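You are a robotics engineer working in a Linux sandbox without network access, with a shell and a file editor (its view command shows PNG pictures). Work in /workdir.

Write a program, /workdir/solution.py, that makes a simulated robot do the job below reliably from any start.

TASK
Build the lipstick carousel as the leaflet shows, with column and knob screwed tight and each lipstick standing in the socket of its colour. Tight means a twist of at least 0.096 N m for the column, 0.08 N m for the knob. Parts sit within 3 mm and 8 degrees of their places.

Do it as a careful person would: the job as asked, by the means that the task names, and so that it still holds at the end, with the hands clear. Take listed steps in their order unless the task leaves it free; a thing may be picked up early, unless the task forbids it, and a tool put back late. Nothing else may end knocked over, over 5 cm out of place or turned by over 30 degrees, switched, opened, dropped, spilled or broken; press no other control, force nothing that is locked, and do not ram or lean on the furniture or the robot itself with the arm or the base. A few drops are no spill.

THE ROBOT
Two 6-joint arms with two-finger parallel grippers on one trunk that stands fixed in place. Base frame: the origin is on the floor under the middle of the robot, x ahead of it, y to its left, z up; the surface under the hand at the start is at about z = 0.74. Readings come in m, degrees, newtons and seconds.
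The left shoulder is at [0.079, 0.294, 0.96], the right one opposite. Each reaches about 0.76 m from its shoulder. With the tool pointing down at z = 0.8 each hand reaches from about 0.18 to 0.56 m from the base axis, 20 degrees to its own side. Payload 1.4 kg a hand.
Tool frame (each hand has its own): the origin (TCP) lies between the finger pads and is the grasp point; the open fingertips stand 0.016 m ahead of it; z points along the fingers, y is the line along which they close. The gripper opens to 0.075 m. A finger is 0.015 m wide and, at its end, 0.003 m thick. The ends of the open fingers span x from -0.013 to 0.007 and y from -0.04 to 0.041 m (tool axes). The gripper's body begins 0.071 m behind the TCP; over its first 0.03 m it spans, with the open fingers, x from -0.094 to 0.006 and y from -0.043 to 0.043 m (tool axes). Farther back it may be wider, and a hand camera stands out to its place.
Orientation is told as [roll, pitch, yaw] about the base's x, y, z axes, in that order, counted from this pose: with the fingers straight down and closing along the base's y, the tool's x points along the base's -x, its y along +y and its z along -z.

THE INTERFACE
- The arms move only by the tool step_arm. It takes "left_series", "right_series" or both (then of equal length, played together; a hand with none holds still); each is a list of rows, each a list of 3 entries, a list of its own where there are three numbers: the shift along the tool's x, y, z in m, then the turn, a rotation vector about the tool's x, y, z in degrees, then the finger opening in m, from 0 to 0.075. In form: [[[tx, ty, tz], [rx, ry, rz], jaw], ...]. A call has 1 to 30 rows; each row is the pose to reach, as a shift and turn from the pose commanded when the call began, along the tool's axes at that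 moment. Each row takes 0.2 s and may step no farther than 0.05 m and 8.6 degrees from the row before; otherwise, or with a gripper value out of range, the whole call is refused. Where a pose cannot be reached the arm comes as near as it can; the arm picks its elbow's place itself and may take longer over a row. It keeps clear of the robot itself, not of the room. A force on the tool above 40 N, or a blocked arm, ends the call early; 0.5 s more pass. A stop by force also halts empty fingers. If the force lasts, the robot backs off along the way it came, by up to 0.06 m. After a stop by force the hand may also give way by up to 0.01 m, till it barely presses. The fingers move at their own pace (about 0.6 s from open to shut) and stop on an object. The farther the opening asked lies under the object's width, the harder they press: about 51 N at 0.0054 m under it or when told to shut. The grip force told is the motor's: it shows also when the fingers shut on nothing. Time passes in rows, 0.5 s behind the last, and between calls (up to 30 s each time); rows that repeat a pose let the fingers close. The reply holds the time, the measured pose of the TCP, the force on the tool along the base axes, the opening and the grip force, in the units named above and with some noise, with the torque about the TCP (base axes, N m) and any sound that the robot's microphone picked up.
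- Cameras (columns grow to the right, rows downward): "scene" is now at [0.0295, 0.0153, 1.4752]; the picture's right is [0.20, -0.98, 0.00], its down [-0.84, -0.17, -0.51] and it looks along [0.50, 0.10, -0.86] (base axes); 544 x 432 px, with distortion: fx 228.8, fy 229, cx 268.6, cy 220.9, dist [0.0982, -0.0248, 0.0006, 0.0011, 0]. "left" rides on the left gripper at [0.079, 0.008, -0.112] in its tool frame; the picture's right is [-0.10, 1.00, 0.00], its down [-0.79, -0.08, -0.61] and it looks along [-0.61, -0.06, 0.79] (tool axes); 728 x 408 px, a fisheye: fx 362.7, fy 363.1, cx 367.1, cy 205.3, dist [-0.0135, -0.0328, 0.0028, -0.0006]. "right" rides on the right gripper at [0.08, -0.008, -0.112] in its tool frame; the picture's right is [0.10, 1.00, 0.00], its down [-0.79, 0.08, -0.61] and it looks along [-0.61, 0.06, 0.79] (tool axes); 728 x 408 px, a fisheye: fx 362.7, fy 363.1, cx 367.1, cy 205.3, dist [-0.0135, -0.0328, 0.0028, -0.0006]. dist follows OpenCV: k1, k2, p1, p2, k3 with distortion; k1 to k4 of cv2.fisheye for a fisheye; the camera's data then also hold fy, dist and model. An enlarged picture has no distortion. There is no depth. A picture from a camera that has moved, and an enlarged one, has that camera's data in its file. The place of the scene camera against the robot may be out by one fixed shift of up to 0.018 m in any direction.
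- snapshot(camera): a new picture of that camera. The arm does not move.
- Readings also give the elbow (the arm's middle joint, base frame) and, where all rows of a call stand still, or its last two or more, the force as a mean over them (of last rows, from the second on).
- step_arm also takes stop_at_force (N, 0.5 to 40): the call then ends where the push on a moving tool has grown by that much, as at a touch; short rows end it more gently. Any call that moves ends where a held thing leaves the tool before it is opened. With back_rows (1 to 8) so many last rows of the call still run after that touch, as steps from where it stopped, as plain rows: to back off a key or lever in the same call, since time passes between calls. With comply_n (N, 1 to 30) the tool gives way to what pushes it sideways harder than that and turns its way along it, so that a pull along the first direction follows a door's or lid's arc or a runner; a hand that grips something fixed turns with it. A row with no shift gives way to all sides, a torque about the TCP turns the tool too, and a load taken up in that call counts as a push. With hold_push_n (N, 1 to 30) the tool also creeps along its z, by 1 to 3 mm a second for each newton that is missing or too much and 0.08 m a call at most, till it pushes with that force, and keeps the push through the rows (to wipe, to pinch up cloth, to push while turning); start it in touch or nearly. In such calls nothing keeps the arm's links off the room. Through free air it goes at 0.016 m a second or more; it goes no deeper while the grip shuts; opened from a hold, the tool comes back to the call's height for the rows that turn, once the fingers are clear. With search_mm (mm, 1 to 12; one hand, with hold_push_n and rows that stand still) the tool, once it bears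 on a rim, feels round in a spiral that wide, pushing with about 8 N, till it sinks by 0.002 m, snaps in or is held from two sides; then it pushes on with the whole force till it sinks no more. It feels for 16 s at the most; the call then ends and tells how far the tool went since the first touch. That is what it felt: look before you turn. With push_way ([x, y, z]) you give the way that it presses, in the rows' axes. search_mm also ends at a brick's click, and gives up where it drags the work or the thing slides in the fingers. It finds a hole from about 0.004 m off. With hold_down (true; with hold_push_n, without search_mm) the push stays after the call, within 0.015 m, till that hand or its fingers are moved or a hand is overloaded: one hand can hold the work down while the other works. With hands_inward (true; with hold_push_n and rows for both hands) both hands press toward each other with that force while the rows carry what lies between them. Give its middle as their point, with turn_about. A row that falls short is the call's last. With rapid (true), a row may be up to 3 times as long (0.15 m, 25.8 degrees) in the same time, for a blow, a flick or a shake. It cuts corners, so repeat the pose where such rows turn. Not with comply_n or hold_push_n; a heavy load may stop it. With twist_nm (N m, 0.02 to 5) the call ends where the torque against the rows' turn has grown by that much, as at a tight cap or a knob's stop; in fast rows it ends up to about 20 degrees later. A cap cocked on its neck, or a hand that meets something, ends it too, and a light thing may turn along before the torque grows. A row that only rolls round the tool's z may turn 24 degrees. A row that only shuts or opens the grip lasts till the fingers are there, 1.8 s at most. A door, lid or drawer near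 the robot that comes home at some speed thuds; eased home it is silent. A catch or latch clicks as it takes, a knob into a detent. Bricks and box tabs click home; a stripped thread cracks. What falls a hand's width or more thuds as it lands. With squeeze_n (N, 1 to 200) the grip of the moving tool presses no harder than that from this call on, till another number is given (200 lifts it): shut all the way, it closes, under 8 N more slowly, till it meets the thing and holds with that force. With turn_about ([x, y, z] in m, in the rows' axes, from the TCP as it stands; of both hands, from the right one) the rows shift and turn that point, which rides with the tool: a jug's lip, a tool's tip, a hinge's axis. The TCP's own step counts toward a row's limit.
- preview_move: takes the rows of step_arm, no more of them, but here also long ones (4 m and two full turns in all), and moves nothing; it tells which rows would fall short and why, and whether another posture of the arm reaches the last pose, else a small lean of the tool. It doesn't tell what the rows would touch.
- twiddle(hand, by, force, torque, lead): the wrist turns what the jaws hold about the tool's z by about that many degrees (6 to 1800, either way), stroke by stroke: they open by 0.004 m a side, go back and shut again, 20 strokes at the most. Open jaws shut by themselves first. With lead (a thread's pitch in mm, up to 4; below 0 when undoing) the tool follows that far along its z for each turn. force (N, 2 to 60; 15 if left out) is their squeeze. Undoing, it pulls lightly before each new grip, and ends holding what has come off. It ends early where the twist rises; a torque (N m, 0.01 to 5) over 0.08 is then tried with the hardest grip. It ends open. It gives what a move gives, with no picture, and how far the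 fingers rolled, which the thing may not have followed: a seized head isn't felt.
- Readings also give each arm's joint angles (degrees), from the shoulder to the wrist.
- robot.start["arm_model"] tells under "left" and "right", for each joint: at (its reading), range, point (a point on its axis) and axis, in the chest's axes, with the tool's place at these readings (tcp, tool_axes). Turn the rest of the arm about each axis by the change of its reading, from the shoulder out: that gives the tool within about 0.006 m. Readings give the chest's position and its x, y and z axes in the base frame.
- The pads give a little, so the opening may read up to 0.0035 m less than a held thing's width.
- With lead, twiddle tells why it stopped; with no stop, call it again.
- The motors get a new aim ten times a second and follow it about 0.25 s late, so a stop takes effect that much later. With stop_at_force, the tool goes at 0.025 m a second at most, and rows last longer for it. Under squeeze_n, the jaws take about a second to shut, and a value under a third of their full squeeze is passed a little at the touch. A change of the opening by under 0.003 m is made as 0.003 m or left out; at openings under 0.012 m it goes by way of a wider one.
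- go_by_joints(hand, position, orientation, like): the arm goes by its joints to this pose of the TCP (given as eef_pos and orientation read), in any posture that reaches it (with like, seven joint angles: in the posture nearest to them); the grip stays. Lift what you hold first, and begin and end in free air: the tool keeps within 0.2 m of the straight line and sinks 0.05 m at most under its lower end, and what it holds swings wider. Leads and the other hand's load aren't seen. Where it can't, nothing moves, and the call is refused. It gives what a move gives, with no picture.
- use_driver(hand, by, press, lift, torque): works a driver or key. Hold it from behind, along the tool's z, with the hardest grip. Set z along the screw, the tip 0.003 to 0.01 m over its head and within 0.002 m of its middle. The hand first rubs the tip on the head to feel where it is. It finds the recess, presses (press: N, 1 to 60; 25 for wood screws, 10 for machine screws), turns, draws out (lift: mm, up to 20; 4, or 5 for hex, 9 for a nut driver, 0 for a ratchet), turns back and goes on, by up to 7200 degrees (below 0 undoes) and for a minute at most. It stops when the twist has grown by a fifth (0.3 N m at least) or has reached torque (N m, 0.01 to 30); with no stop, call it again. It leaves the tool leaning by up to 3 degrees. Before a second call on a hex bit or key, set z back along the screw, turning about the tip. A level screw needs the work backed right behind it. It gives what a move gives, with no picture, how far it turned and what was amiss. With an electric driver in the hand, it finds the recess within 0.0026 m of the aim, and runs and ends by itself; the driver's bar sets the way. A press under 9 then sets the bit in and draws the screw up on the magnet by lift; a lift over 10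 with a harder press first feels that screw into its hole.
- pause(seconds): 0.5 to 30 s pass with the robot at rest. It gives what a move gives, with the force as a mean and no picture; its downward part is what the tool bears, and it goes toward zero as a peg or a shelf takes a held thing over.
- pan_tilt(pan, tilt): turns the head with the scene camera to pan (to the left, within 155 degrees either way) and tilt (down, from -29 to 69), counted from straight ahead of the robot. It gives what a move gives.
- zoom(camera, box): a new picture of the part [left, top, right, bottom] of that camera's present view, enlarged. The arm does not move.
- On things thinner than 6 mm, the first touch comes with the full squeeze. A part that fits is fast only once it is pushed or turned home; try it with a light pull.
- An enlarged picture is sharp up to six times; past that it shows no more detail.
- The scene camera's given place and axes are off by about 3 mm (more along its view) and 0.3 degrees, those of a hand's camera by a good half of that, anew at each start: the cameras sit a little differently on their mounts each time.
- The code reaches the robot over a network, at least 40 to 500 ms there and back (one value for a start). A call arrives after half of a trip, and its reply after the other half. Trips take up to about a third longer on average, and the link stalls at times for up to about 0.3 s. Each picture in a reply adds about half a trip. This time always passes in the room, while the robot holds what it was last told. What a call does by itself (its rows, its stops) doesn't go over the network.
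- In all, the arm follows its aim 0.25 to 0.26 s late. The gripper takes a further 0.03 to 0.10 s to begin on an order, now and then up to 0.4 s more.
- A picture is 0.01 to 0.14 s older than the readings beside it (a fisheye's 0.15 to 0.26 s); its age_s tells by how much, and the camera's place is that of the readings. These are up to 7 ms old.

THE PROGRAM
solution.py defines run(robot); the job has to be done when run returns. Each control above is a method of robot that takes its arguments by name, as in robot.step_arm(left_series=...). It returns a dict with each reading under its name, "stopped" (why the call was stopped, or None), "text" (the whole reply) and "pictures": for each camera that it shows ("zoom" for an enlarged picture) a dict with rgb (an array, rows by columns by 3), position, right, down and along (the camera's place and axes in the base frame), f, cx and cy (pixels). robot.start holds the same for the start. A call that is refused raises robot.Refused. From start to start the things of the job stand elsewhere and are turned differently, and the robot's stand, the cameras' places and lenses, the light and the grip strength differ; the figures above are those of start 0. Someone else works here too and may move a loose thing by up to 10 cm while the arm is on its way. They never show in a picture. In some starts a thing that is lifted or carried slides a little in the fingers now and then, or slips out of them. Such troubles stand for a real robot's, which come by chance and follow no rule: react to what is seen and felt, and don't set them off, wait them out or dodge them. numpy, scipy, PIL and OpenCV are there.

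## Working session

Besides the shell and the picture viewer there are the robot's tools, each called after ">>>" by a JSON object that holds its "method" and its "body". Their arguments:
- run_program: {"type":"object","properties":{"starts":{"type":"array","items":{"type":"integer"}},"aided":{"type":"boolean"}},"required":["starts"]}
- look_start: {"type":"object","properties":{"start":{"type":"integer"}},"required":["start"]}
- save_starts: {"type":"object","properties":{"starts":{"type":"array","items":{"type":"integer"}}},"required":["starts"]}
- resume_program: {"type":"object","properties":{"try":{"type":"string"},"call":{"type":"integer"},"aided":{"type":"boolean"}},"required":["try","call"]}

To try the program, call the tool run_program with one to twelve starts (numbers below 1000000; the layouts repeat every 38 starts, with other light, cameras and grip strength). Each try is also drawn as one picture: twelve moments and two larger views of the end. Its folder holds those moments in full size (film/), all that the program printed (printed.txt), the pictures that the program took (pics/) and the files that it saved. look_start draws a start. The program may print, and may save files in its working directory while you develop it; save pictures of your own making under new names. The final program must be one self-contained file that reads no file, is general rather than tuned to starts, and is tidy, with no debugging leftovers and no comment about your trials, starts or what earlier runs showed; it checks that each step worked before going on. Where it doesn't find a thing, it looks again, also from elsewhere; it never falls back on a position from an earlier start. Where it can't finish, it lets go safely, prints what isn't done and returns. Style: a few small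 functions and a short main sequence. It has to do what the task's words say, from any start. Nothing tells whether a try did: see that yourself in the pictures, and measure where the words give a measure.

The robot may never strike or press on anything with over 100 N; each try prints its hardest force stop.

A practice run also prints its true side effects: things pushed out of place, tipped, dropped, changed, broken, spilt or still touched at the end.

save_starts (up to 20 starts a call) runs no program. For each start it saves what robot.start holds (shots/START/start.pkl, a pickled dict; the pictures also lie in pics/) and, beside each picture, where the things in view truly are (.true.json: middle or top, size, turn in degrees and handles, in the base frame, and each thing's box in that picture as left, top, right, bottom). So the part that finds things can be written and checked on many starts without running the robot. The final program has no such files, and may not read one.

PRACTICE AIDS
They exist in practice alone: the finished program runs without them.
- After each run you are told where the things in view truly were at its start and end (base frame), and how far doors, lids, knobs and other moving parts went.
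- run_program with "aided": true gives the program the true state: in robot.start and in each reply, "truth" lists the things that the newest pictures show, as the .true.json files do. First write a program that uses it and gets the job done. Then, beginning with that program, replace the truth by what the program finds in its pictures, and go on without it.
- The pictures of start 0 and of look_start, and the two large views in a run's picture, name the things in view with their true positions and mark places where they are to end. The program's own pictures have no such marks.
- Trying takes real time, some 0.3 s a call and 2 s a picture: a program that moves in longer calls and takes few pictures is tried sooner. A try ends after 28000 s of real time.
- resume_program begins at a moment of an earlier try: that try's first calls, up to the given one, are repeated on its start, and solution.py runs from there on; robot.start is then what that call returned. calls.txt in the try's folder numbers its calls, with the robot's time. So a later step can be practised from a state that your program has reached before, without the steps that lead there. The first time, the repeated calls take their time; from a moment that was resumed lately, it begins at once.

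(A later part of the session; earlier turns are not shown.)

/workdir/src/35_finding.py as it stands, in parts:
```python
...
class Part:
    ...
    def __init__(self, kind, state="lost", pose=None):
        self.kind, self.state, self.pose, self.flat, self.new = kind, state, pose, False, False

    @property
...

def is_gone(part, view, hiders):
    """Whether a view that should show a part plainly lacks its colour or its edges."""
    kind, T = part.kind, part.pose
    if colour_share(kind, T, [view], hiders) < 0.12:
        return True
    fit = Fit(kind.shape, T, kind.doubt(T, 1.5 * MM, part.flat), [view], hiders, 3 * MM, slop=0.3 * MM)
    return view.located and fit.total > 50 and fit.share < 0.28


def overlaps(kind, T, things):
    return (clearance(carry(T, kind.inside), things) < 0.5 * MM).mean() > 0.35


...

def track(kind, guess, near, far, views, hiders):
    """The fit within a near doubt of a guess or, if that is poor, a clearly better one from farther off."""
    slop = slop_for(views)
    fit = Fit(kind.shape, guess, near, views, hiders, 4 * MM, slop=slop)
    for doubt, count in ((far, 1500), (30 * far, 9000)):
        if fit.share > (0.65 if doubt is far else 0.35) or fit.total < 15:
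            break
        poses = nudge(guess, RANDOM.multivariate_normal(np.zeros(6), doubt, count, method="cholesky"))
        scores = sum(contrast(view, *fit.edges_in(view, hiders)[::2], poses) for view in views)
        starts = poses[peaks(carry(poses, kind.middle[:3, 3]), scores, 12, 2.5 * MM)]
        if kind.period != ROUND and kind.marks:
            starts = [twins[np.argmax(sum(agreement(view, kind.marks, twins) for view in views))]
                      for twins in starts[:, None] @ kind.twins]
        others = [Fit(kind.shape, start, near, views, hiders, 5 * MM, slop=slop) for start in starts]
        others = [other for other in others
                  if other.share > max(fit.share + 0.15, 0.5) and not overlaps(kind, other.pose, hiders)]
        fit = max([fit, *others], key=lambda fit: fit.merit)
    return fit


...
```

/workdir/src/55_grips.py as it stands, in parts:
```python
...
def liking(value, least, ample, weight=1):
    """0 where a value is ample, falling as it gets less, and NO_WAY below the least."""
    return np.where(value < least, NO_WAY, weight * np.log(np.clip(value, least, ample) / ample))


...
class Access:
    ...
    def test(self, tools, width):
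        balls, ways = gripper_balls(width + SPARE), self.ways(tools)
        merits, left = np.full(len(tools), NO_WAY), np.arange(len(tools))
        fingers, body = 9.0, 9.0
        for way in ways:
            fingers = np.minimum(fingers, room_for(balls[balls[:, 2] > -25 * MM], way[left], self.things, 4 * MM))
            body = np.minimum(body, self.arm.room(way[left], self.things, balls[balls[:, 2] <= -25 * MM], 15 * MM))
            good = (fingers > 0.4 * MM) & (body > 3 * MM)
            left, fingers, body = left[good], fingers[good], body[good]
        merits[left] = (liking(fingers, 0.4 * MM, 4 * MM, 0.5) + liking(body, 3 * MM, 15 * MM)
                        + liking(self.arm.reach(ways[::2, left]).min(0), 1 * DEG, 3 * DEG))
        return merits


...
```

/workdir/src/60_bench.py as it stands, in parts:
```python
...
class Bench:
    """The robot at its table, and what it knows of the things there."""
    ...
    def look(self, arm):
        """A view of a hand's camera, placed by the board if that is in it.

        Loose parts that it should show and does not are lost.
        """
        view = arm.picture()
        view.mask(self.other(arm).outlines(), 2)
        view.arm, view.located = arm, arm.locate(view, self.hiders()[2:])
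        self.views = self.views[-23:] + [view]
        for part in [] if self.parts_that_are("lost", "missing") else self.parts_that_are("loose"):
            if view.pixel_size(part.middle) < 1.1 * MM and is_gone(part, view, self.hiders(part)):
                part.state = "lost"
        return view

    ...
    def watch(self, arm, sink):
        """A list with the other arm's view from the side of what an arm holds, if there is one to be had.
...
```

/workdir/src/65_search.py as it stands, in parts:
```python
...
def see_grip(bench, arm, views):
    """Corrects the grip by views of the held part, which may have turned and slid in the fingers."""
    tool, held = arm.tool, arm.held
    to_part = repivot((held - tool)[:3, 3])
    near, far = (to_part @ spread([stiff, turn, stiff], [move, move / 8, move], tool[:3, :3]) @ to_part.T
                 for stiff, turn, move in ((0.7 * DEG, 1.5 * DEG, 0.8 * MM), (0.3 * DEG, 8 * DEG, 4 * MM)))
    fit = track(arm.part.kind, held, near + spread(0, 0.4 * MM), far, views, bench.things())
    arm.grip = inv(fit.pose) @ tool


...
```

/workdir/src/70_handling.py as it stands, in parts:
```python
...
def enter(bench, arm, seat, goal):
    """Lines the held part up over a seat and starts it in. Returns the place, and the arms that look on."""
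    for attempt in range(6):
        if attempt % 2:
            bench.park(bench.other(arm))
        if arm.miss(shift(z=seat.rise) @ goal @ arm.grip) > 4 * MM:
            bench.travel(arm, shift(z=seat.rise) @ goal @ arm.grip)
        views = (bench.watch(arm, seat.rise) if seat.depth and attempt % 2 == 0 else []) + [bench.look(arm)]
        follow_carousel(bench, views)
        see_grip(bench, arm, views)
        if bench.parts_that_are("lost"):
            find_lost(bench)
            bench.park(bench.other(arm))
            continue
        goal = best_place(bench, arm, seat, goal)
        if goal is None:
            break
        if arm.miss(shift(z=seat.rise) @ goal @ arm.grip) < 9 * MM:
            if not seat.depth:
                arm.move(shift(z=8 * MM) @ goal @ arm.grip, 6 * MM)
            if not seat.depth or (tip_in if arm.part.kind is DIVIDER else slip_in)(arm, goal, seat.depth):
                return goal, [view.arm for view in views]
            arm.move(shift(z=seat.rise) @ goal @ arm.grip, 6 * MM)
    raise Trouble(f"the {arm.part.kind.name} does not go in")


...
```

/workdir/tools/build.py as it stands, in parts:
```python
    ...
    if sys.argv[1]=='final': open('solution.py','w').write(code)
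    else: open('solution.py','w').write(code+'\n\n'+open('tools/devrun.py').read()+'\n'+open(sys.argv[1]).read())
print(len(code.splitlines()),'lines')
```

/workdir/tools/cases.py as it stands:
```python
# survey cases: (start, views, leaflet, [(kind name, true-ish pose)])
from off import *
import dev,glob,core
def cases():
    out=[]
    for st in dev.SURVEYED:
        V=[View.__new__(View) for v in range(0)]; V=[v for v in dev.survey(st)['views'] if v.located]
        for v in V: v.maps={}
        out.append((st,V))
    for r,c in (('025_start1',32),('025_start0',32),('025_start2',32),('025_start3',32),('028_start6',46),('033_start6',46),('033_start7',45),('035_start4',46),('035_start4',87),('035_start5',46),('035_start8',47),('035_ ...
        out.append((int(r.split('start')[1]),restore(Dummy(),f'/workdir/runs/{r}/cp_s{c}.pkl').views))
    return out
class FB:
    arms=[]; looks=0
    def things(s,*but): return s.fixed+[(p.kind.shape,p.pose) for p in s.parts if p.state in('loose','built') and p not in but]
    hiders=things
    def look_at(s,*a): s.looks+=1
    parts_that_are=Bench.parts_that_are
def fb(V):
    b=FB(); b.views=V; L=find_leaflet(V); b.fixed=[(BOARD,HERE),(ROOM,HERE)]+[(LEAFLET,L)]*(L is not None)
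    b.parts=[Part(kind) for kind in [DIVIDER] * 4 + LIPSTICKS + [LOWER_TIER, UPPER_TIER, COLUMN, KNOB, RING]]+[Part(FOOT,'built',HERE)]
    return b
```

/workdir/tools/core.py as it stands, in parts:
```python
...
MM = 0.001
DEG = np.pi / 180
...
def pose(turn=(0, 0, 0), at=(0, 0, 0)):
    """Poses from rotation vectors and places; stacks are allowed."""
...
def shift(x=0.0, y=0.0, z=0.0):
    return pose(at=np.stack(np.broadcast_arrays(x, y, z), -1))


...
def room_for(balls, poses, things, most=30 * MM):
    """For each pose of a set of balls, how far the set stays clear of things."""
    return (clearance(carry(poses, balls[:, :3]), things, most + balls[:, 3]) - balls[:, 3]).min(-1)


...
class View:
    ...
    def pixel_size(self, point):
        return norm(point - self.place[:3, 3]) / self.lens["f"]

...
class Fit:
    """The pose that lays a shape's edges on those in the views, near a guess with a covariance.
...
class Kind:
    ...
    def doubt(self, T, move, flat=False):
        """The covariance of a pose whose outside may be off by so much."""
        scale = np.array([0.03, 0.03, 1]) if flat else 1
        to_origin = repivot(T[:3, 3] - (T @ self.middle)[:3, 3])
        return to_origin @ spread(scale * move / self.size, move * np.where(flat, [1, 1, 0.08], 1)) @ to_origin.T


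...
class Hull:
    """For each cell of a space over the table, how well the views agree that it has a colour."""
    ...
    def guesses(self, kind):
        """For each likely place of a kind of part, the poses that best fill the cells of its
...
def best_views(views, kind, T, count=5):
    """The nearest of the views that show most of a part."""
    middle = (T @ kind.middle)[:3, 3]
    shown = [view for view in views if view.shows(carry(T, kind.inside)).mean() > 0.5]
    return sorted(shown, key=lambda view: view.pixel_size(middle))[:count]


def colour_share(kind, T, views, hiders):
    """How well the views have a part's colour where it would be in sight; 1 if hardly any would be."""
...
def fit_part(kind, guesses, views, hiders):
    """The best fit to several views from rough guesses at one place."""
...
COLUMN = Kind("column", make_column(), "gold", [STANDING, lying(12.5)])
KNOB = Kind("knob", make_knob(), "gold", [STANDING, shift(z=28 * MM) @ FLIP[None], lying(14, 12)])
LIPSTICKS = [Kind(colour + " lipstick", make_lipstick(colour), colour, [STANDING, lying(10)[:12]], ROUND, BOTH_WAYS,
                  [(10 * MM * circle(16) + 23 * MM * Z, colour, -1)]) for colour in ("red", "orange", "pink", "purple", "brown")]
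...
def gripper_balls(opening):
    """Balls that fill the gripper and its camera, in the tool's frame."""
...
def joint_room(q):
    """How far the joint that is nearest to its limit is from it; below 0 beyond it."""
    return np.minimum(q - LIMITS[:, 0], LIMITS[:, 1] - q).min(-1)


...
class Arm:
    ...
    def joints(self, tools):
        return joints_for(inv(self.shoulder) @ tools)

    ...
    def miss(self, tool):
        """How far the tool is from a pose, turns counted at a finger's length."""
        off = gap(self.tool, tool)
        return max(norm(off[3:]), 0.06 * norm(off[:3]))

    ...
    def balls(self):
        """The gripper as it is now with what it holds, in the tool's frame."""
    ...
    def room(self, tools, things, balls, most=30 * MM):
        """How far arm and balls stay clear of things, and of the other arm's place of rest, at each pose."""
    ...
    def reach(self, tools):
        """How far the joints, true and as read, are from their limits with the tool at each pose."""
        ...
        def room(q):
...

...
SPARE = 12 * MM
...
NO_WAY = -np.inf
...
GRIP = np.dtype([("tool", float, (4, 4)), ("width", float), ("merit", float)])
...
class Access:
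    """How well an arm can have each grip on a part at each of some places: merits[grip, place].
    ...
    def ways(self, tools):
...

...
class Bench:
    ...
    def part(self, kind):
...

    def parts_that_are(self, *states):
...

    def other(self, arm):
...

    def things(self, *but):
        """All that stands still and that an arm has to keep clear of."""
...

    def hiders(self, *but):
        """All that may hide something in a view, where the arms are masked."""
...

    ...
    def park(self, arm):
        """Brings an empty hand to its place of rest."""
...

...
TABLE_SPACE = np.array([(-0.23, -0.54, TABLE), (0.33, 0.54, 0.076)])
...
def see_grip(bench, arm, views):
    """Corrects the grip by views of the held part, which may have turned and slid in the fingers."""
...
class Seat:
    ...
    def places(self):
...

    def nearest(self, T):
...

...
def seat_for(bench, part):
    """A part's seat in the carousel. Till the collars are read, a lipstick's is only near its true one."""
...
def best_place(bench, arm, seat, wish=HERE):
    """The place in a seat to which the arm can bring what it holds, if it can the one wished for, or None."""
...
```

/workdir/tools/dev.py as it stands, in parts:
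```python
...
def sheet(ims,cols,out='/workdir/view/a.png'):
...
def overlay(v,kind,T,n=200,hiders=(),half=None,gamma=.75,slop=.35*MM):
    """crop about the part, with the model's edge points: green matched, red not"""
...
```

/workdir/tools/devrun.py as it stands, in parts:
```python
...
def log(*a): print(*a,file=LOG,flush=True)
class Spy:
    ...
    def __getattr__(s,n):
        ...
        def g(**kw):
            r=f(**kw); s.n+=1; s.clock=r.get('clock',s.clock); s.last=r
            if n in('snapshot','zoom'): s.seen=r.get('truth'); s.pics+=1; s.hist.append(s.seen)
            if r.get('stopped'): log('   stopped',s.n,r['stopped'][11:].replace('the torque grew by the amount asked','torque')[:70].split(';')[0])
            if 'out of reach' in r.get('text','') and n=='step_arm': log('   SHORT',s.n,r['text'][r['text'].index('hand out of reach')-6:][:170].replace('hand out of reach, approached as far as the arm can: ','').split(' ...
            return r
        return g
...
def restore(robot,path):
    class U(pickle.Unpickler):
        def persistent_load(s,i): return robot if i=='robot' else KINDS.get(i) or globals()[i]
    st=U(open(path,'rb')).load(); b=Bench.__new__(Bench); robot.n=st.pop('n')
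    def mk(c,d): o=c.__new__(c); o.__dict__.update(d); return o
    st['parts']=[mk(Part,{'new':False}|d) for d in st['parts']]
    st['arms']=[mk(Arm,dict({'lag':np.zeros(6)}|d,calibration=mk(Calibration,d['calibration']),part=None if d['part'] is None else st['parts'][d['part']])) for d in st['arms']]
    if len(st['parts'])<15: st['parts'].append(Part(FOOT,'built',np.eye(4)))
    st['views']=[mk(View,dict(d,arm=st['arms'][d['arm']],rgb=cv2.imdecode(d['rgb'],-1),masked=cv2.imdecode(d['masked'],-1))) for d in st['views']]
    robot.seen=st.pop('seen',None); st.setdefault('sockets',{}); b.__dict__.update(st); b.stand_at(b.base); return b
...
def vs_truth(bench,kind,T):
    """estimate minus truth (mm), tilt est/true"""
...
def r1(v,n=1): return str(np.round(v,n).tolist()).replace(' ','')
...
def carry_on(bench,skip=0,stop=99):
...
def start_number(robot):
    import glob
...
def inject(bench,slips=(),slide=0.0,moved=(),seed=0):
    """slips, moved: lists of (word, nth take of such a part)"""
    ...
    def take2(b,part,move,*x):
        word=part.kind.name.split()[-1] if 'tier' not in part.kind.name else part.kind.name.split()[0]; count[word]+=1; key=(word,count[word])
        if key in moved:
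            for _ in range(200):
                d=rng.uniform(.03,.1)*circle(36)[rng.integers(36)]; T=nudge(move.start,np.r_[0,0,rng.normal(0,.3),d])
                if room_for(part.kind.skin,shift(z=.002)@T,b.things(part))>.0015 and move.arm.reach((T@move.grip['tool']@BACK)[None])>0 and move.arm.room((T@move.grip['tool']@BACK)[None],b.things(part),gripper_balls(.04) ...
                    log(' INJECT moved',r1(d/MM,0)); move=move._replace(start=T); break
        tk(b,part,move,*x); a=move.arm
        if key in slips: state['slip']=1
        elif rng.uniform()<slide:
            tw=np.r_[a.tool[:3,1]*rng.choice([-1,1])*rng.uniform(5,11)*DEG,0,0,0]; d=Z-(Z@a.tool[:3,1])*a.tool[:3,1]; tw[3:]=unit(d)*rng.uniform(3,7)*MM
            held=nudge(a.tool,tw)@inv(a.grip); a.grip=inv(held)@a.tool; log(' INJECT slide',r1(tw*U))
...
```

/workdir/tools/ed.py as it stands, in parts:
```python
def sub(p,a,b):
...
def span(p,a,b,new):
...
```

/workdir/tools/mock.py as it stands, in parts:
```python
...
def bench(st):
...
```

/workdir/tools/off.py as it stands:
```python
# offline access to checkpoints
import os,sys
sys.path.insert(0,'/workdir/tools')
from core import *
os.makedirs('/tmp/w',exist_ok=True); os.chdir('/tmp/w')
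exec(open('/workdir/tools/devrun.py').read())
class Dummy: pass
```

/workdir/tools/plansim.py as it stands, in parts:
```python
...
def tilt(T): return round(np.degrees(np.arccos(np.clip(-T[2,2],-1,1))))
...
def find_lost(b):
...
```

```bash
cd /workdir; sed -n 1,45p runs/036_start11/log.txt | cut -c1-200; sed -n 3p runs/036_start11/log.txt | cut -c500-900; grep -n "## 7" -A32 runs/036_start11/log.txt | cut -c1-260 | grep -v TRUTH
```

```text
start 11 {'slips': [('lipstick', 6)]}
## 0 build_in bearing ring call 15 t 44
 found call 87 [('divide', 'l', '[48.0,88.0,30.0]', 0, 1), ('divide', 'l', '[48.0,118.0,30.0]', 0, 1), ('divide', 'l', '[48.0,148.0,30.0]', 0, 1), ('divide', 'l', '[48.0,178.0,30.0]', 0, 1), ('red li'
   aside knob
 take knob left call 87 merit -2.5 w 27 at [-4.0,0.0,21.0] tilts 32 32 from [99.0,-3.0,0.0] to [-165.0,-105.0,-12.0] 0
   part 90 [-0.0,-0.0,-0.0,0.3,-0.3,-0.0] 0.77 l ([0.2, -0.1, -0.5], 0.2, 0)
   grip 98 [-1.5,1.1,0.2,-0.8,-5.3,2.5] 0.74/58 l ([1.3, -0.4, -1.4], 1.4, 1)
   let go [-0.2,0.1,0.0,-1.0,-0.7,0.4] [1.0,0.0,1.0]
   carousel False [0.0,0.0,0.0] 1.00/25 [0.0,0.0] l foot[0.0,0.0,33.0]y-90t0
   part 105 [0.0,0.0,0.0,-1.1,-0.1,0.0] 0.79 l ([0.9, -0.1, -0.5], 0.0, 0)
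 take bearing ring left call 105 merit -0.9 w 48 at [-2.0,0.0,19.0] tilts 14 14 from [-62.0,118.0,0.0] to [0.0,0.0,16.0] 0
   part 108 [0.0,0.0,0.0,0.1,0.2,-0.0] 0.99 l ([-0.1, 0.3, 0.2], 0.1, 0)
   pinch 45.4
   grip 118 [0.2,-2.2,-0.0,0.4,-0.1,-0.9] 0.79/103 rl ([-0.1, 0.3, 0.1], 2.3, 1)
 !! put call 118: the bearing ring does not go in
   carousel False [0.0,0.0,0.0] 0.86/18 [0.1,-0.0] l foot[0.0,0.0,33.0]y-90t0
   grip 122 [-0.1,-1.1,0.0,-0.1,0.1,-0.2] 0.71/70 l ([0.5, -1.4, -1.0], 1.7, 2)
   let go [0.1,-0.0,-0.3,-0.6,-0.5,0.6] [-2.0,3.0,0.0]
   part 129 [-0.0,0.0,-0.0,-0.6,-0.2,-0.0] 0.88 l ([1.4, -0.2, -0.2], 0.0, 0)
 take bearing ring left call 129 merit -1.0 w 48 at [-2.0,0.0,19.0] tilts 14 14 from [-166.0,-0.0,-12.0] to [0.0,-0.0,16.0] 0
   part 132 [0.0,-0.0,-0.0,0.0,-0.2,-0.0] 0.96 l ([1.4, -0.4, -0.2], 0.0, 0)
   pinch 45.4
   grip 143 [0.3,-1.4,-0.0,0.3,-0.1,-1.0] 0.72/96 rl ([0.4, -0.0, -0.3], 1.3, 0)
 !! put call 143: the bearing ring does not go in
   carousel False [0.0,0.0,0.0] 0.90/19 [0.1,-0.0] l foot[0.0,0.0,33.0]y-90t0
   grip 147 [0.2,-0.2,-0.0,-0.1,-0.1,0.1] 0.70/71 l ([1.3, -0.8, -1.1], 0.1, 2)
   let go [0.0,0.0,0.1,-0.3,-0.9,0.7] [-1.0,-0.0,0.0]
   part 154 [-0.0,0.0,-0.0,-0.6,-0.3,-0.0] 0.87 l ([1.4, 0.7, -0.2], 0.0, 0)
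 take bearing ring left call 154 merit -1.0 w 48 at [-2.0,0.0,19.0] tilts 14 14 from [-166.0,15.0,-12.0] to [0.0,-0.0,16.0] 0
   part 157 [0.0,0.0,-0.0,-0.0,-0.2,-0.0] 0.91 l ([1.3, 0.5, -0.2], 0.0, 0)
   creep call 165 3 [0.1,0.1,0.2,-0.4,0.4,-1.0]
   grip 169 [0.2,-0.9,-0.0,-0.1,-0.1,-1.0] 0.78/95 rl ([0.3, 0.3, -0.4], 1.0, 0)
   dabs [7.5] [-0.7,-0.6,0.0]
   let go [-0.3,0.4,0.3,0.4,-0.2,-0.2] [3.0,-1.0,2.0]
   part 183 [0.6,-1.8,-0.0,0.4,0.3,-0.4] 0.75 rl ([-0.7, 0.3, -0.6], 1.9, 0)
## 1 build_in lower tier call 183 t 404
 take lower tier left call 183 merit -0.1 w 28 at [-4.0,-4.0,29.0] tilts 20 20 from [-21.0,333.0,0.0] to [0.0,-0.0,24.0] 0
   part 187 [0.0,0.0,-0.1,0.1,0.2,0.0] 0.81 l ([0.1, -0.3, -0.1], 0.1, 0)
   grip 198 [0.1,-0.3,0.1,0.7,-1.4,-0.5] 0.79/820 rl ([0.2, -0.1, -0.3], 0.5, 0)
   dabs [3.7,3.9,8.3] [0.6,-0.7,0.0]
   let go [-0.0,-0.0,0.3,0.5,0.1,0.6] [1.0,-0.0,-0.0]
   part 218 [0.0,-0.1,0.3,-0.1,0.8,-0.3] 0.83 rl ([-0.2, 0.6, -0.7], 0.1, 0)
## 2 build_in divider call 218 t 474
 take divider left call 218 merit -0.1 w 3 at [-16.0,0.0,48.0] tilts 13 13 from [48.0,88.0,0.0] to [-42.0,15.0,29.0] 0
   part 222 [0.0,-0.0,-0.0,0.2,-0.4,-0.0] 0.92 l ([0.3, -0.3, 0.0], 0.1, 0)
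12.0]', 0, 1), ('column', 'm', False, False, 0), ('knob', 'l', '[99.0,-3.0,14.0]', 0, 1), ('bearin', 'l', '[-62.0,118.0,4.0]', 0, 1)]
122:## 7 build_in knob call 628 t 1343
123- take knob left call 628 merit -0.1 w 27 at [-5.0,0.0,22.0] tilts 20 20 from [-166.0,-105.0,-12.0] to [0.0,1.0,140.0] 0
124-   part 632 [0.0,0.0,0.0,-0.1,-0.2,-0.0] 0.87 l ([0.8, -0.3, -0.5], 0.0, 0)
125-   creep call 641 2 [0.0,0.1,0.0,0.0,0.1,-0.8]
126-   grip 644 [0.1,0.0,-0.0,0.5,-0.2,-0.2] 0.85/79 rl ([-0.3, 0.1, 0.4], 1.0, 1)
127-   dabs [1.3,2.7] [1.1,-0.6,1.3]
128-   let go [0.3,0.2,0.3,-0.2,-0.2,1.3] [2.0,0.0,3.0]
129-   part 660 [0.1,0.3,-0.0,0.0,-0.7,-0.1] 0.83 rl ([-0.1, 0.8, -0.6], 0.3, 0)
130-## 8 screw knob call 660 t 1402
131-   before knob[0.0,-1.0,154.0]y8t0
132- stroke left 112.5 deg at [-1.0,-2.0,16.0] tilt 28
133- !! screw call 661: there is no clear way for the left arm
134-   before knob[0.0,-1.0,154.0]y8t0
135- stroke left 127.5 deg at [-1.0,-2.0,15.0] tilt 35
136-   twists [0.06, -0.03, 0.05, 0.06, 0.07, 0.06, 0.09, 0.0, 0.02, 0.05, 0.05, 0.09, 0.05, 0.04, 0.08, 0.07, 0.12, 0.05, 0.23, 0.12] squeeze 40
137-   twists [0.14, 0.14, 0.24] squeeze 40
147-   carousel True [-28.8,2.7,6.1] 0.68/284 [1.5,5.9] l foot[3.0,7.0,33.0]y-119t0
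148-   screwed r tier[3.0,7.0,39.0]y149t0 r tier[3.0,7.0,118.0]y41t0 column[3.0,7.0,99.0]y54t0 knob[3.0,7.0,145.0]y-21t0 l foot[3.0,7.0,33.0]y-119t0
149-## 9 read_collars () call 793 t 1733
150-   carousel True [0.0,1.0,1.8] 0.72/233 [2.7,8.6] l foot[3.0,7.0,33.0]y-119t0
151-   sockets {'red': 0, 'orange': 1, 'pink': 2, 'purple': 3, 'brown': 4}
152-## 10 build_in red lipstick call 799 t 1744
153- take red lipstick left call 799 merit -2.2 w 19 at [10.0,0.0,63.0] tilts 24 66 from [-117.0,-197.0,-2.0] to [31.0,-23.0,111.0] 0
154-   part 802 [-0.0,-0.0,-0.8,1.1,-0.6,-0.0] 0.64 l ([0.6, -0.3, -0.2], 90.1, 90)
```

```bash
cd /workdir; export PYTHONPATH=$PYTHONPATH:/workdir/tools OMP_NUM_THREADS=1; ls runs/021* runs/022* | head -30; grep -ho "foot\[[^]]*\]y[-0-9]*" runs/02[1-9]*/log.txt | sed 's/.*y//' | sort -n | uniq -c | awk '{printf "%s:%s ",$2,$1}'; echo; grep -h foot runs/02[12]*/log.txt | cut -c1-220 | tail -8
cat > /tmp/p.py <<'E'
from off import *
import core
b=restore(Dummy(),'/workdir/runs/036_start11/cp_v118.pkl'); arm=b.arms[0]; see_grip(b,arm,b.views)
seat=seat_for(b,arm.part); grips=np.array([(arm.grip,arm.span,0)],GRIP); things=b.things()
a=Access(arm,grips,seat.places,things,seat.rise); print(r1(a.merits[0]))
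T=seat.places@arm.grip; W=a.ways(T); balls=gripper_balls(arm.span+SPARE)
print('jr',r1(np.min([joint_room(arm.joints(w)) for w in W[::2]],0)/DEG,0))
k=np.flatnonzero(a.merits[0]>NO_WAY)
for w in W: print('fing',r1(room_for(balls[balls[:,2]>-25*MM],w[k],things,4*MM)/MM),'body',r1(arm.room(w[k],things,balls[balls[:,2]<=-25*MM],15*MM)/MM),'reach',r1(arm.reach(w[k])/DEG))
print(r1(arm.q/DEG),r1(arm.joints(arm.tool)/DEG),tilt(arm.tool),r1(arm.grip[:3,3]/MM))
E
python /tmp/p.py
```

```text
runs/021_start16:
calls.txt
film
film.png
log.txt
pics
printed.txt
solution.py

runs/022_start16:
calls.txt
cp_124.pkl
cp_end.pkl
film
film.png
log.txt
pics
printed.txt
solution.py
v_126.pkl
-164:17 -162:1 -135:3 -133:3 -124:3 -123:1 -118:1 -96:3 -95:1 -94:2 -93:12 -92:70 -91:29 -90:76 -89:11 
[{'name': 'column', 'centre': [0.48, 0.14, 0.851], 'size': [0.025, 0.025, 0.086], 'yaw': -62.0, 'tilt': 0, 'foot_top_z': [0.808, 0.894]}]
[-0.3,-0.3,-0.4,-0.6,-inf,-inf,-inf,-inf,-inf,-inf,-inf,-inf,-inf,-inf,-inf,-inf,-inf,-inf,-inf,-inf,-inf,-inf,-inf,-inf,-inf,-inf,-inf,-inf,-inf,-inf,-0.5,-0.4,-0.3,-0.3,-0.3,-0.3]
jr [6.0,6.0,4.0,3.0,0.0,-3.0,-8.0,-11.0,-13.0,-15.0,-17.0,-25.0,-34.0,-44.0,-54.0,-64.0,-66.0,-57.0,-47.0,-37.0,-27.0,-18.0,-16.0,-14.0,-12.0,-10.0,-10.0,-6.0,-1.0,1.0,3.0,5.0,6.0,6.0,7.0,7.0]
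fing [4.0,4.0,4.0,4.0,4.0,4.0,4.0,4.0,4.0,4.0] body [15.0,15.0,15.0,15.0,15.0,15.0,15.0,15.0,15.0,15.0] reach [15.2,14.7,14.1,13.2,13.1,14.0,14.7,15.1,15.3,15.3]
fing [4.0,4.0,4.0,4.0,4.0,4.0,4.0,4.0,4.0,4.0] body [15.0,15.0,15.0,15.0,15.0,15.0,15.0,15.0,15.0,15.0] reach [15.7,14.8,13.5,11.7,12.9,14.4,15.4,16.0,16.3,16.2]
fing [4.0,4.0,4.0,4.0,4.0,4.0,4.0,4.0,4.0,4.0] body [15.0,15.0,15.0,15.0,15.0,15.0,15.0,15.0,15.0,15.0] reach [13.8,12.0,9.6,6.3,10.3,12.6,14.2,15.0,15.3,14.9]
fing [4.0,4.0,4.0,4.0,4.0,4.0,4.0,4.0,4.0,4.0] body [15.0,15.0,15.0,15.0,15.0,15.0,15.0,15.0,15.0,15.0] reach [5.2,4.4,3.0,0.7,0.5,2.8,4.2,5.1,5.6,5.6]
fing [4.0,4.0,4.0,4.0,4.0,4.0,4.0,4.0,4.0,4.0] body [15.0,15.0,15.0,15.0,15.0,15.0,15.0,15.0,15.0,15.0] reach [-6.2,-6.2,-6.2,-6.2,-6.2,-6.2,-6.2,-6.2,-6.2,-6.2]
[-23.2,66.6,-60.5,-15.7,5.2,22.9] [-23.9,60.0,-47.7,-24.9,6.2,22.5] 14 [-0.7,0.2,19.3]
```

```bash
cd /workdir; export PYTHONPATH=$PYTHONPATH:/workdir/tools OMP_NUM_THREADS=1; ls runs/036_start11/cp_s*
python - <<'E'
from ed import *
sub('src/55_grips.py','liking(self.arm.reach(ways[::2, left]).min(0), 1 * DEG, 3 * DEG))','liking(self.arm.reach(ways[::2, left]).min(0), 1 * DEG, 14 * DEG, 0.6))')
f='src/70_handling.py'
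span(f,'        if bench.parts_that_are("lost"):\n            find_lost(bench)','            if not seat.depth:\n','''        goal, lost = seat.nearest(goal), bench.parts_that_are("lost")
        if lost:
            find_lost(bench)
            bench.park(bench.other(arm))
        if lost or arm.miss(shift(z=seat.rise) @ goal @ arm.grip) > 5 * MM:
            goal = best_place(bench, arm, seat, goal)
            if goal is None:
                break
        if not lost and arm.miss(shift(z=seat.rise) @ goal @ arm.grip) < 9 * MM:
''')
E
python tools/build.py
cat > /tmp/p.py <<'E'
from off import *
import dev,glob
ims=[]
for f in sorted(glob.glob('/workdir/runs/036_start11/cp_s*'),key=lambda f:int(f.split('cp_s')[1][:-4]))[:3]:
    b=restore(Dummy(),f); V=b.views; p=b.part(COLUMN)
    T=restore(Dummy(),'/workdir/runs/036_start11/cp_456.pkl').part(COLUMN).pose
    for q in b.parts:
        if q is not p and q.state=='lost': q.state='missing'
    vs=best_views(V,COLUMN,T); ft=fit_part(COLUMN,[(T,True)],V,b.things()); print(f,len(V),len(vs),'true start:',ft.share,ft.colour,ft.sure)
    hull=Hull(V,*TABLE_SPACE,b.things())
    for g in hull.guesses(COLUMN):
        ft=fit_part(COLUMN,g,V,b.things())
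        if ft: print('  ',[r1((t@COLUMN.middle)[:3,3]/MM,0) for t,_ in g],r1((ft.pose@COLUMN.middle)[:3,3]/MM,0),round(ft.share,2),round(ft.merit),round(float(ft.colour),2))
    ims+=[dev.overlay(v,COLUMN,T,200,b.things(),half=.08) for v in vs[:4]]; ims+=[ims[0]*0]*(-len(ims)%4)
dev.sheet(ims,4)
E
python /tmp/p.py
```

```text
runs/036_start11/cp_s456.pkl
runs/036_start11/cp_s46.pkl
runs/036_start11/cp_s486.pkl
runs/036_start11/cp_s78.pkl
2331 lines
/workdir/runs/036_start11/cp_s46.pkl 10 5 true start: 0.45528455284552843 0.29307878 False
   ['[106.0,-2.0,31.0]', '[108.0,-2.0,1.0]', '[107.0,-3.0,13.0]'] [105.0,-2.0,31.0] 0.15 -37 0.42
   ['[97.0,-3.0,43.0]', '[90.0,-5.0,13.0]', '[103.0,-4.0,14.0]'] [100.0,-4.0,17.0] 0.38 5 0.55
   ['[108.0,-1.0,31.0]', '[136.0,11.0,1.0]', '[120.0,4.0,6.0]'] [108.0,-0.0,31.0] 0.18 -37 0.39
   ['[107.0,-2.0,31.0]', '[109.0,-3.0,1.0]', '[107.0,-3.0,13.0]'] [106.0,-2.0,31.0] 0.15 -40 0.41
   ['[97.0,-3.0,43.0]', '[90.0,-5.0,12.0]', '[103.0,-4.0,15.0]'] [100.0,-6.0,17.0] 0.44 -12 0.56
   ['[101.0,-2.0,20.0]', '[113.0,1.0,10.0]', '[96.0,-5.0,22.0]'] [114.0,1.0,9.0] 0.34 -85 0.61
   ['[126.0,2.0,1.0]', '[107.0,-2.0,13.0]', '[118.0,3.0,7.0]'] [120.0,1.0,6.0] 0.36 -70 0.58
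   ['[99.0,-14.0,17.0]', '[112.0,-2.0,12.0]', '[90.0,-5.0,26.0]'] [96.0,-16.0,19.0] 0.36 2 0.54
   ['[60.0,50.0,52.0]', '[79.0,21.0,36.0]', '[88.0,6.0,35.0]'] [87.0,9.0,38.0] 0.29 -43 0.5
/workdir/runs/036_start11/cp_s78.pkl 10 5 true start: 0.6666666666666666 0.4552455 True
   ['[-161.0,525.0,31.0]', '[-182.0,525.0,1.0]', '[-184.0,525.0,2.0]'] [-161.0,525.0,31.0] 0.0 -33 0.04
   ['[-113.0,525.0,31.0]', '[-104.0,522.0,1.0]', '[-105.0,524.0,2.0]'] [-112.0,524.0,31.0] 0.02 -79 0.1
   ['[314.0,-292.0,31.0]', '[309.0,-293.0,1.0]', '[316.0,-286.0,33.0]'] [312.0,-295.0,1.0] 0.18 -78 0.23
   ['[-75.0,521.0,31.0]', '[-80.0,500.0,1.0]', '[-80.0,498.0,1.0]'] [-80.0,495.0,1.0] 0.1 -84 0.24
   ['[116.0,14.0,31.0]', '[116.0,0.0,1.0]', '[114.0,-7.0,-3.0]'] [113.0,16.0,31.0] 0.14 -96 0.07
   ['[63.0,30.0,49.0]', '[86.0,30.0,37.0]', '[71.0,6.0,46.0]'] [88.0,34.0,35.0] 0.34 -10 0.42
   ['[84.0,-15.0,35.0]', '[88.0,-30.0,32.0]', '[83.0,-3.0,38.0]'] [83.0,-14.0,36.0] 0.31 -16 0.42
   ['[91.0,21.0,26.0]', '[114.0,16.0,2.0]', '[129.0,27.0,-4.0]'] [90.0,21.0,25.0] 0.31 -19 0.41
   ['[114.0,65.0,1.0]', '[116.0,66.0,1.0]', '[121.0,42.0,-1.0]'] [115.0,66.0,0.0] 0.3 -52 0.38
/workdir/runs/036_start11/cp_s456.pkl 10 5 true start: 0.7696078431372549 0.7107586 True
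   ['[84.0,110.0,43.0]', '[80.0,115.0,13.0]', '[92.0,113.0,4.0]'] [80.0,115.0,13.0] 0.27 -5 0.64
   ['[84.0,109.0,43.0]', '[96.0,82.0,13.0]', '[95.0,82.0,15.0]'] [96.0,81.0,13.0] 0.8 109 0.74
   ['[101.0,91.0,31.0]', '[103.0,108.0,1.0]', '[97.0,112.0,2.0]'] [99.0,92.0,31.0] 0.21 -19 0.43
   ['[102.0,79.0,31.0]', '[108.0,71.0,1.0]', '[102.0,76.0,6.0]'] [97.0,79.0,11.0] 0.55 40 0.66
   ['[83.0,110.0,43.0]', '[79.0,113.0,12.0]', '[79.0,114.0,14.0]'] [79.0,113.0,13.0] 0.25 -10 0.63
   ['[103.0,96.0,-4.0]', '[106.0,97.0,2.0]', '[92.0,104.0,15.0]'] [94.0,104.0,14.0] 0.5 12 0.69
   ['[86.0,111.0,7.0]', '[87.0,107.0,11.0]', '[90.0,113.0,23.0]'] [87.0,111.0,24.0] 0.38 -139 0.63
   ['[60.0,121.0,43.0]', '[63.0,108.0,43.0]', '[68.0,101.0,37.0]'] [70.0,103.0,41.0] 0.38 6 0.68
   ['[59.0,131.0,50.0]', '[59.0,119.0,54.0]', '[61.0,131.0,50.0]'] [58.0,119.0,56.0] 0.23 -69 0.48
```

View /workdir/view/a.png

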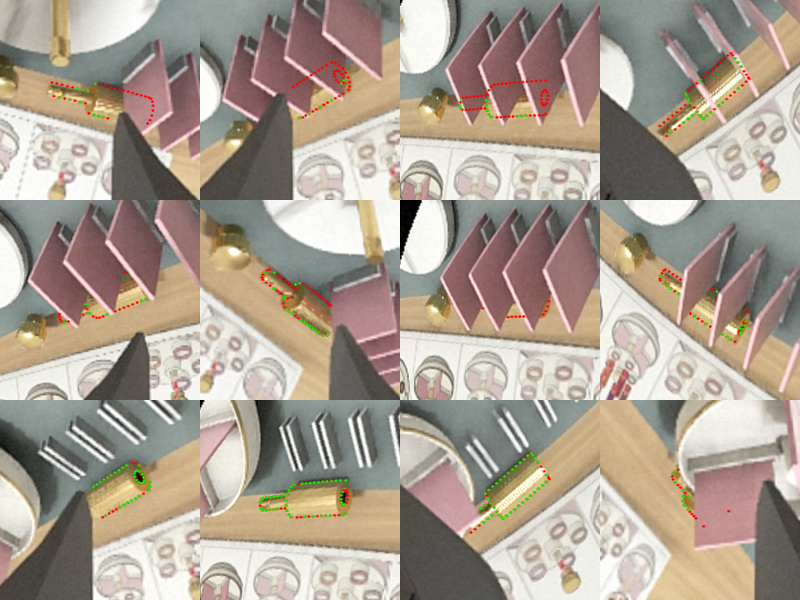

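```bash
cd /workdir; export PYTHONPATH=$PYTHONPATH:/workdir/tools OMP_NUM_THREADS=1; grep -n "## 7" -A12 runs/036_start10/log.txt | cut -c1-200
cat > /tmp/p.py <<'E'
from off import *
import dev,glob
b=restore(Dummy(),'/workdir/runs/036_start10/cp_v269.pkl'); v=b.views[-1]; p=b.part(LIPSTICKS[4]); H=b.hiders(p)
fit = Fit(p.kind.shape, p.pose, p.kind.doubt(p.pose, 1.5 * MM, p.flat), [v], H, 3 * MM, slop=0.3 * MM); print(fit.share,fit.total,colour_share(p.kind,p.pose,[v],H),v.located)
ims=[dev.overlay(v,p.kind,p.pose,300,H,half=.06)]
b=restore(Dummy(),'/workdir/runs/036_start10/cp_v415.pkl'); v=b.views[-1]; a=[a for a in b.arms if a.part][0]
ims.append(dev.overlay(v,KNOB,a.held,300,half=.03)); print(vs_truth(b,KNOB,a.held)); see_grip(b,a,[v]); ims.append(dev.overlay(v,KNOB,a.held,300,half=.03)); print(vs_truth(b,KNOB,a.held))
dev.sheet(ims,3)
E
python /tmp/p.py
```

```text
86:## 7 build_in knob call 402 t 940
87- take knob left call 402 merit -3.6 w 27 at [8.0,0.0,10.0] tilts 47 43 from [-144.0,-167.0,16.0] to [-82.0,372.0,14.0] 90
88-   TRUTH call 406 divider at [-43.0,-18.0,59.0] t6 off 5
89-   part 406 [0.0,-0.0,-0.0,0.3,-0.1,-0.0] 0.74 l ([0.9, 0.4, 0.8], 179.9, 180)
90-   grip 415 [-2.0,-0.4,-0.8,0.8,-1.3,-9.3] 0.79/66 l ([-0.1, -0.9, -9.0], 88.0, 90)
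91-   let go [-0.0,-0.0,0.2,0.2,0.3,1.4] [-0.0,-2.0,1.0]
92-   part 422 [-0.0,-0.0,-0.0,-0.7,2.0,-0.0] 0.74 l ([-0.7, -0.0, -0.0], 90.0, 90)
93- take knob left call 422 merit -0.6 w 27 at [-11.0,0.0,21.0] tilts 37 53 from [-82.0,374.0,14.0] to [-1.0,1.0,140.0] 0
94-   part 426 [-0.0,-0.0,0.8,0.2,0.1,0.0] 0.81 l ([-0.3, 0.1, -0.0], 90.0, 90)
95-   grip 436 [-0.1,-1.8,-0.0,2.2,-0.0,-1.9] 0.79/84 rl ([-1.0, -0.3, -1.0], 1.6, 2)
96-   dabs [0.7,2.7] [0.5,-0.4,0.7]
97-   let go [-0.0,-0.0,0.4,0.6,0.7,0.6] [-0.0,-1.0,1.0]
98-   part 451 [-0.2,-0.8,0.0,0.2,-0.4,-0.2] 0.86 rl ([0.3, -0.1, -0.7], 0.8, 0)
0.42718446601941745 103 0.119889215 True
([-0.8, 0.5, -0.1], 90.0, 90)
([-0.5, 0.1, 0.3], 89.6, 90)
```

View /workdir/view/a.png

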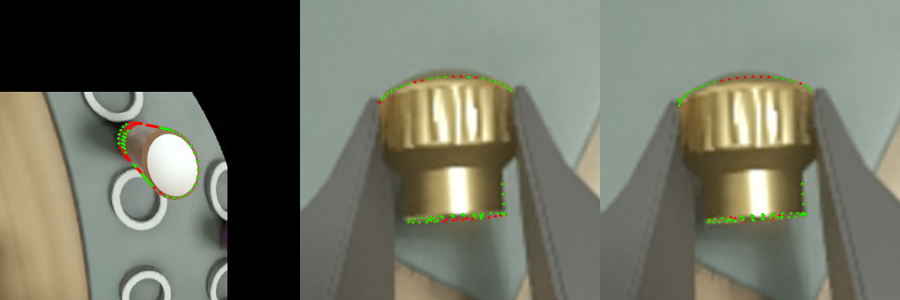

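```bash
cd /workdir; export PYTHONPATH=$PYTHONPATH:/workdir/tools OMP_NUM_THREADS=1
python - <<'E'
from ed import *
f='src/35_finding.py'
span(f,'def is_gone(','def overlaps','''def is_gone(part, view, hiders):
    """Whether a view that should show a part plainly lacks its edges, or most of them and its colour."""
    kind, T = part.kind, part.pose
    fit = Fit(kind.shape, T, kind.doubt(T, 1.5 * MM, part.flat), [view], hiders, 3 * MM, slop=0.3 * MM)
    if view.located and fit.total > 50 and fit.share < 0.28:
        return True
    return fit.share < 0.38 and colour_share(kind, T, [view], hiders) < 0.12


''')
sub(f,'''def track(kind, guess, near, far, views, hiders):''','''def track(kind, guess, near, far, views, hiders, enough=0.65):''')
sub(f,'if fit.share > (0.65 if doubt is far else 0.35)','if fit.share > (enough if doubt is far else 0.35)')
sub(f,'''        self.kind, self.state, self.pose, self.flat, self.new = kind, state, pose, False, False
''','''        self.kind, self.state, self.pose = kind, state, pose
        self.flat, self.new, self.alarms = False, False, 0
''')
sub('src/65_search.py','far, views, bench.things())\n    arm.grip','far, views, bench.things(),\n                0.65 if len(views) > 1 else 0.4)\n    arm.grip')
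span('src/60_bench.py','        for part in [] if self.parts_that_are("lost", "missing")','        return view','''        for part in [] if self.parts_that_are("lost") else self.parts_that_are("loose"):
            if part.alarms < 3 and view.pixel_size(part.middle) < 1.1 * MM and is_gone(part, view, self.hiders(part)):
                part.state, part.alarms = "lost", part.alarms + 1
''')
sub('src/70_handling.py','(bench.watch(arm, seat.rise) if seat.depth and attempt % 2 == 0 else [])','([] if attempt % 2 else bench.watch(arm, seat.rise))')
sub('tools/devrun.py',"{'new':False}","{'new':False,'alarms':0}")
sub('tools/devrun.py',"r['text'][r['text'].index('hand out of reach')-6:][:170].replace('hand out of reach, approached as far as the arm can: ','').split('\\n')[0])","r['text'][r['text'].index('out of reach')+12:][:200].replace(', approached as far as the arm can: ','').split('\\n')[0])")
sub('tools/devrun.py',"count[word]+=1; key","count[word]+=word!='lipstick' or b.step>9; key")
E
cat > tools/xinj.py <<'E'
PLAN={12:dict(slips=[('lipstick',2)]),13:dict(slips=[('lipstick',4)]),14:dict(slips=[('lipstick',3)]),15:dict(slips=[('knob',1)]),17:dict(slips=[('lipstick',5)]),18:dict(slips=[('upper',1)]),19:dict(slips=[('column',1)])}
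def run(robot):
    n=start_number(robot); b=Bench(Spy(robot)); log('start',n,PLAN.get(n)); inject(b,seed=n or 0,**PLAN.get(n,{})); carry_on(b)
E
python tools/build.py tools/xinj.py; timeout 500 python tools/plansim.py 9 3 | cut -c1-300
```

```text
2333 lines
9 OK cpu 50 purL-5.7 <aside knoR-3.8 broR-2.7 | takes 17
3 OK cpu 38 colL-2.9 <aside | takes 15
```

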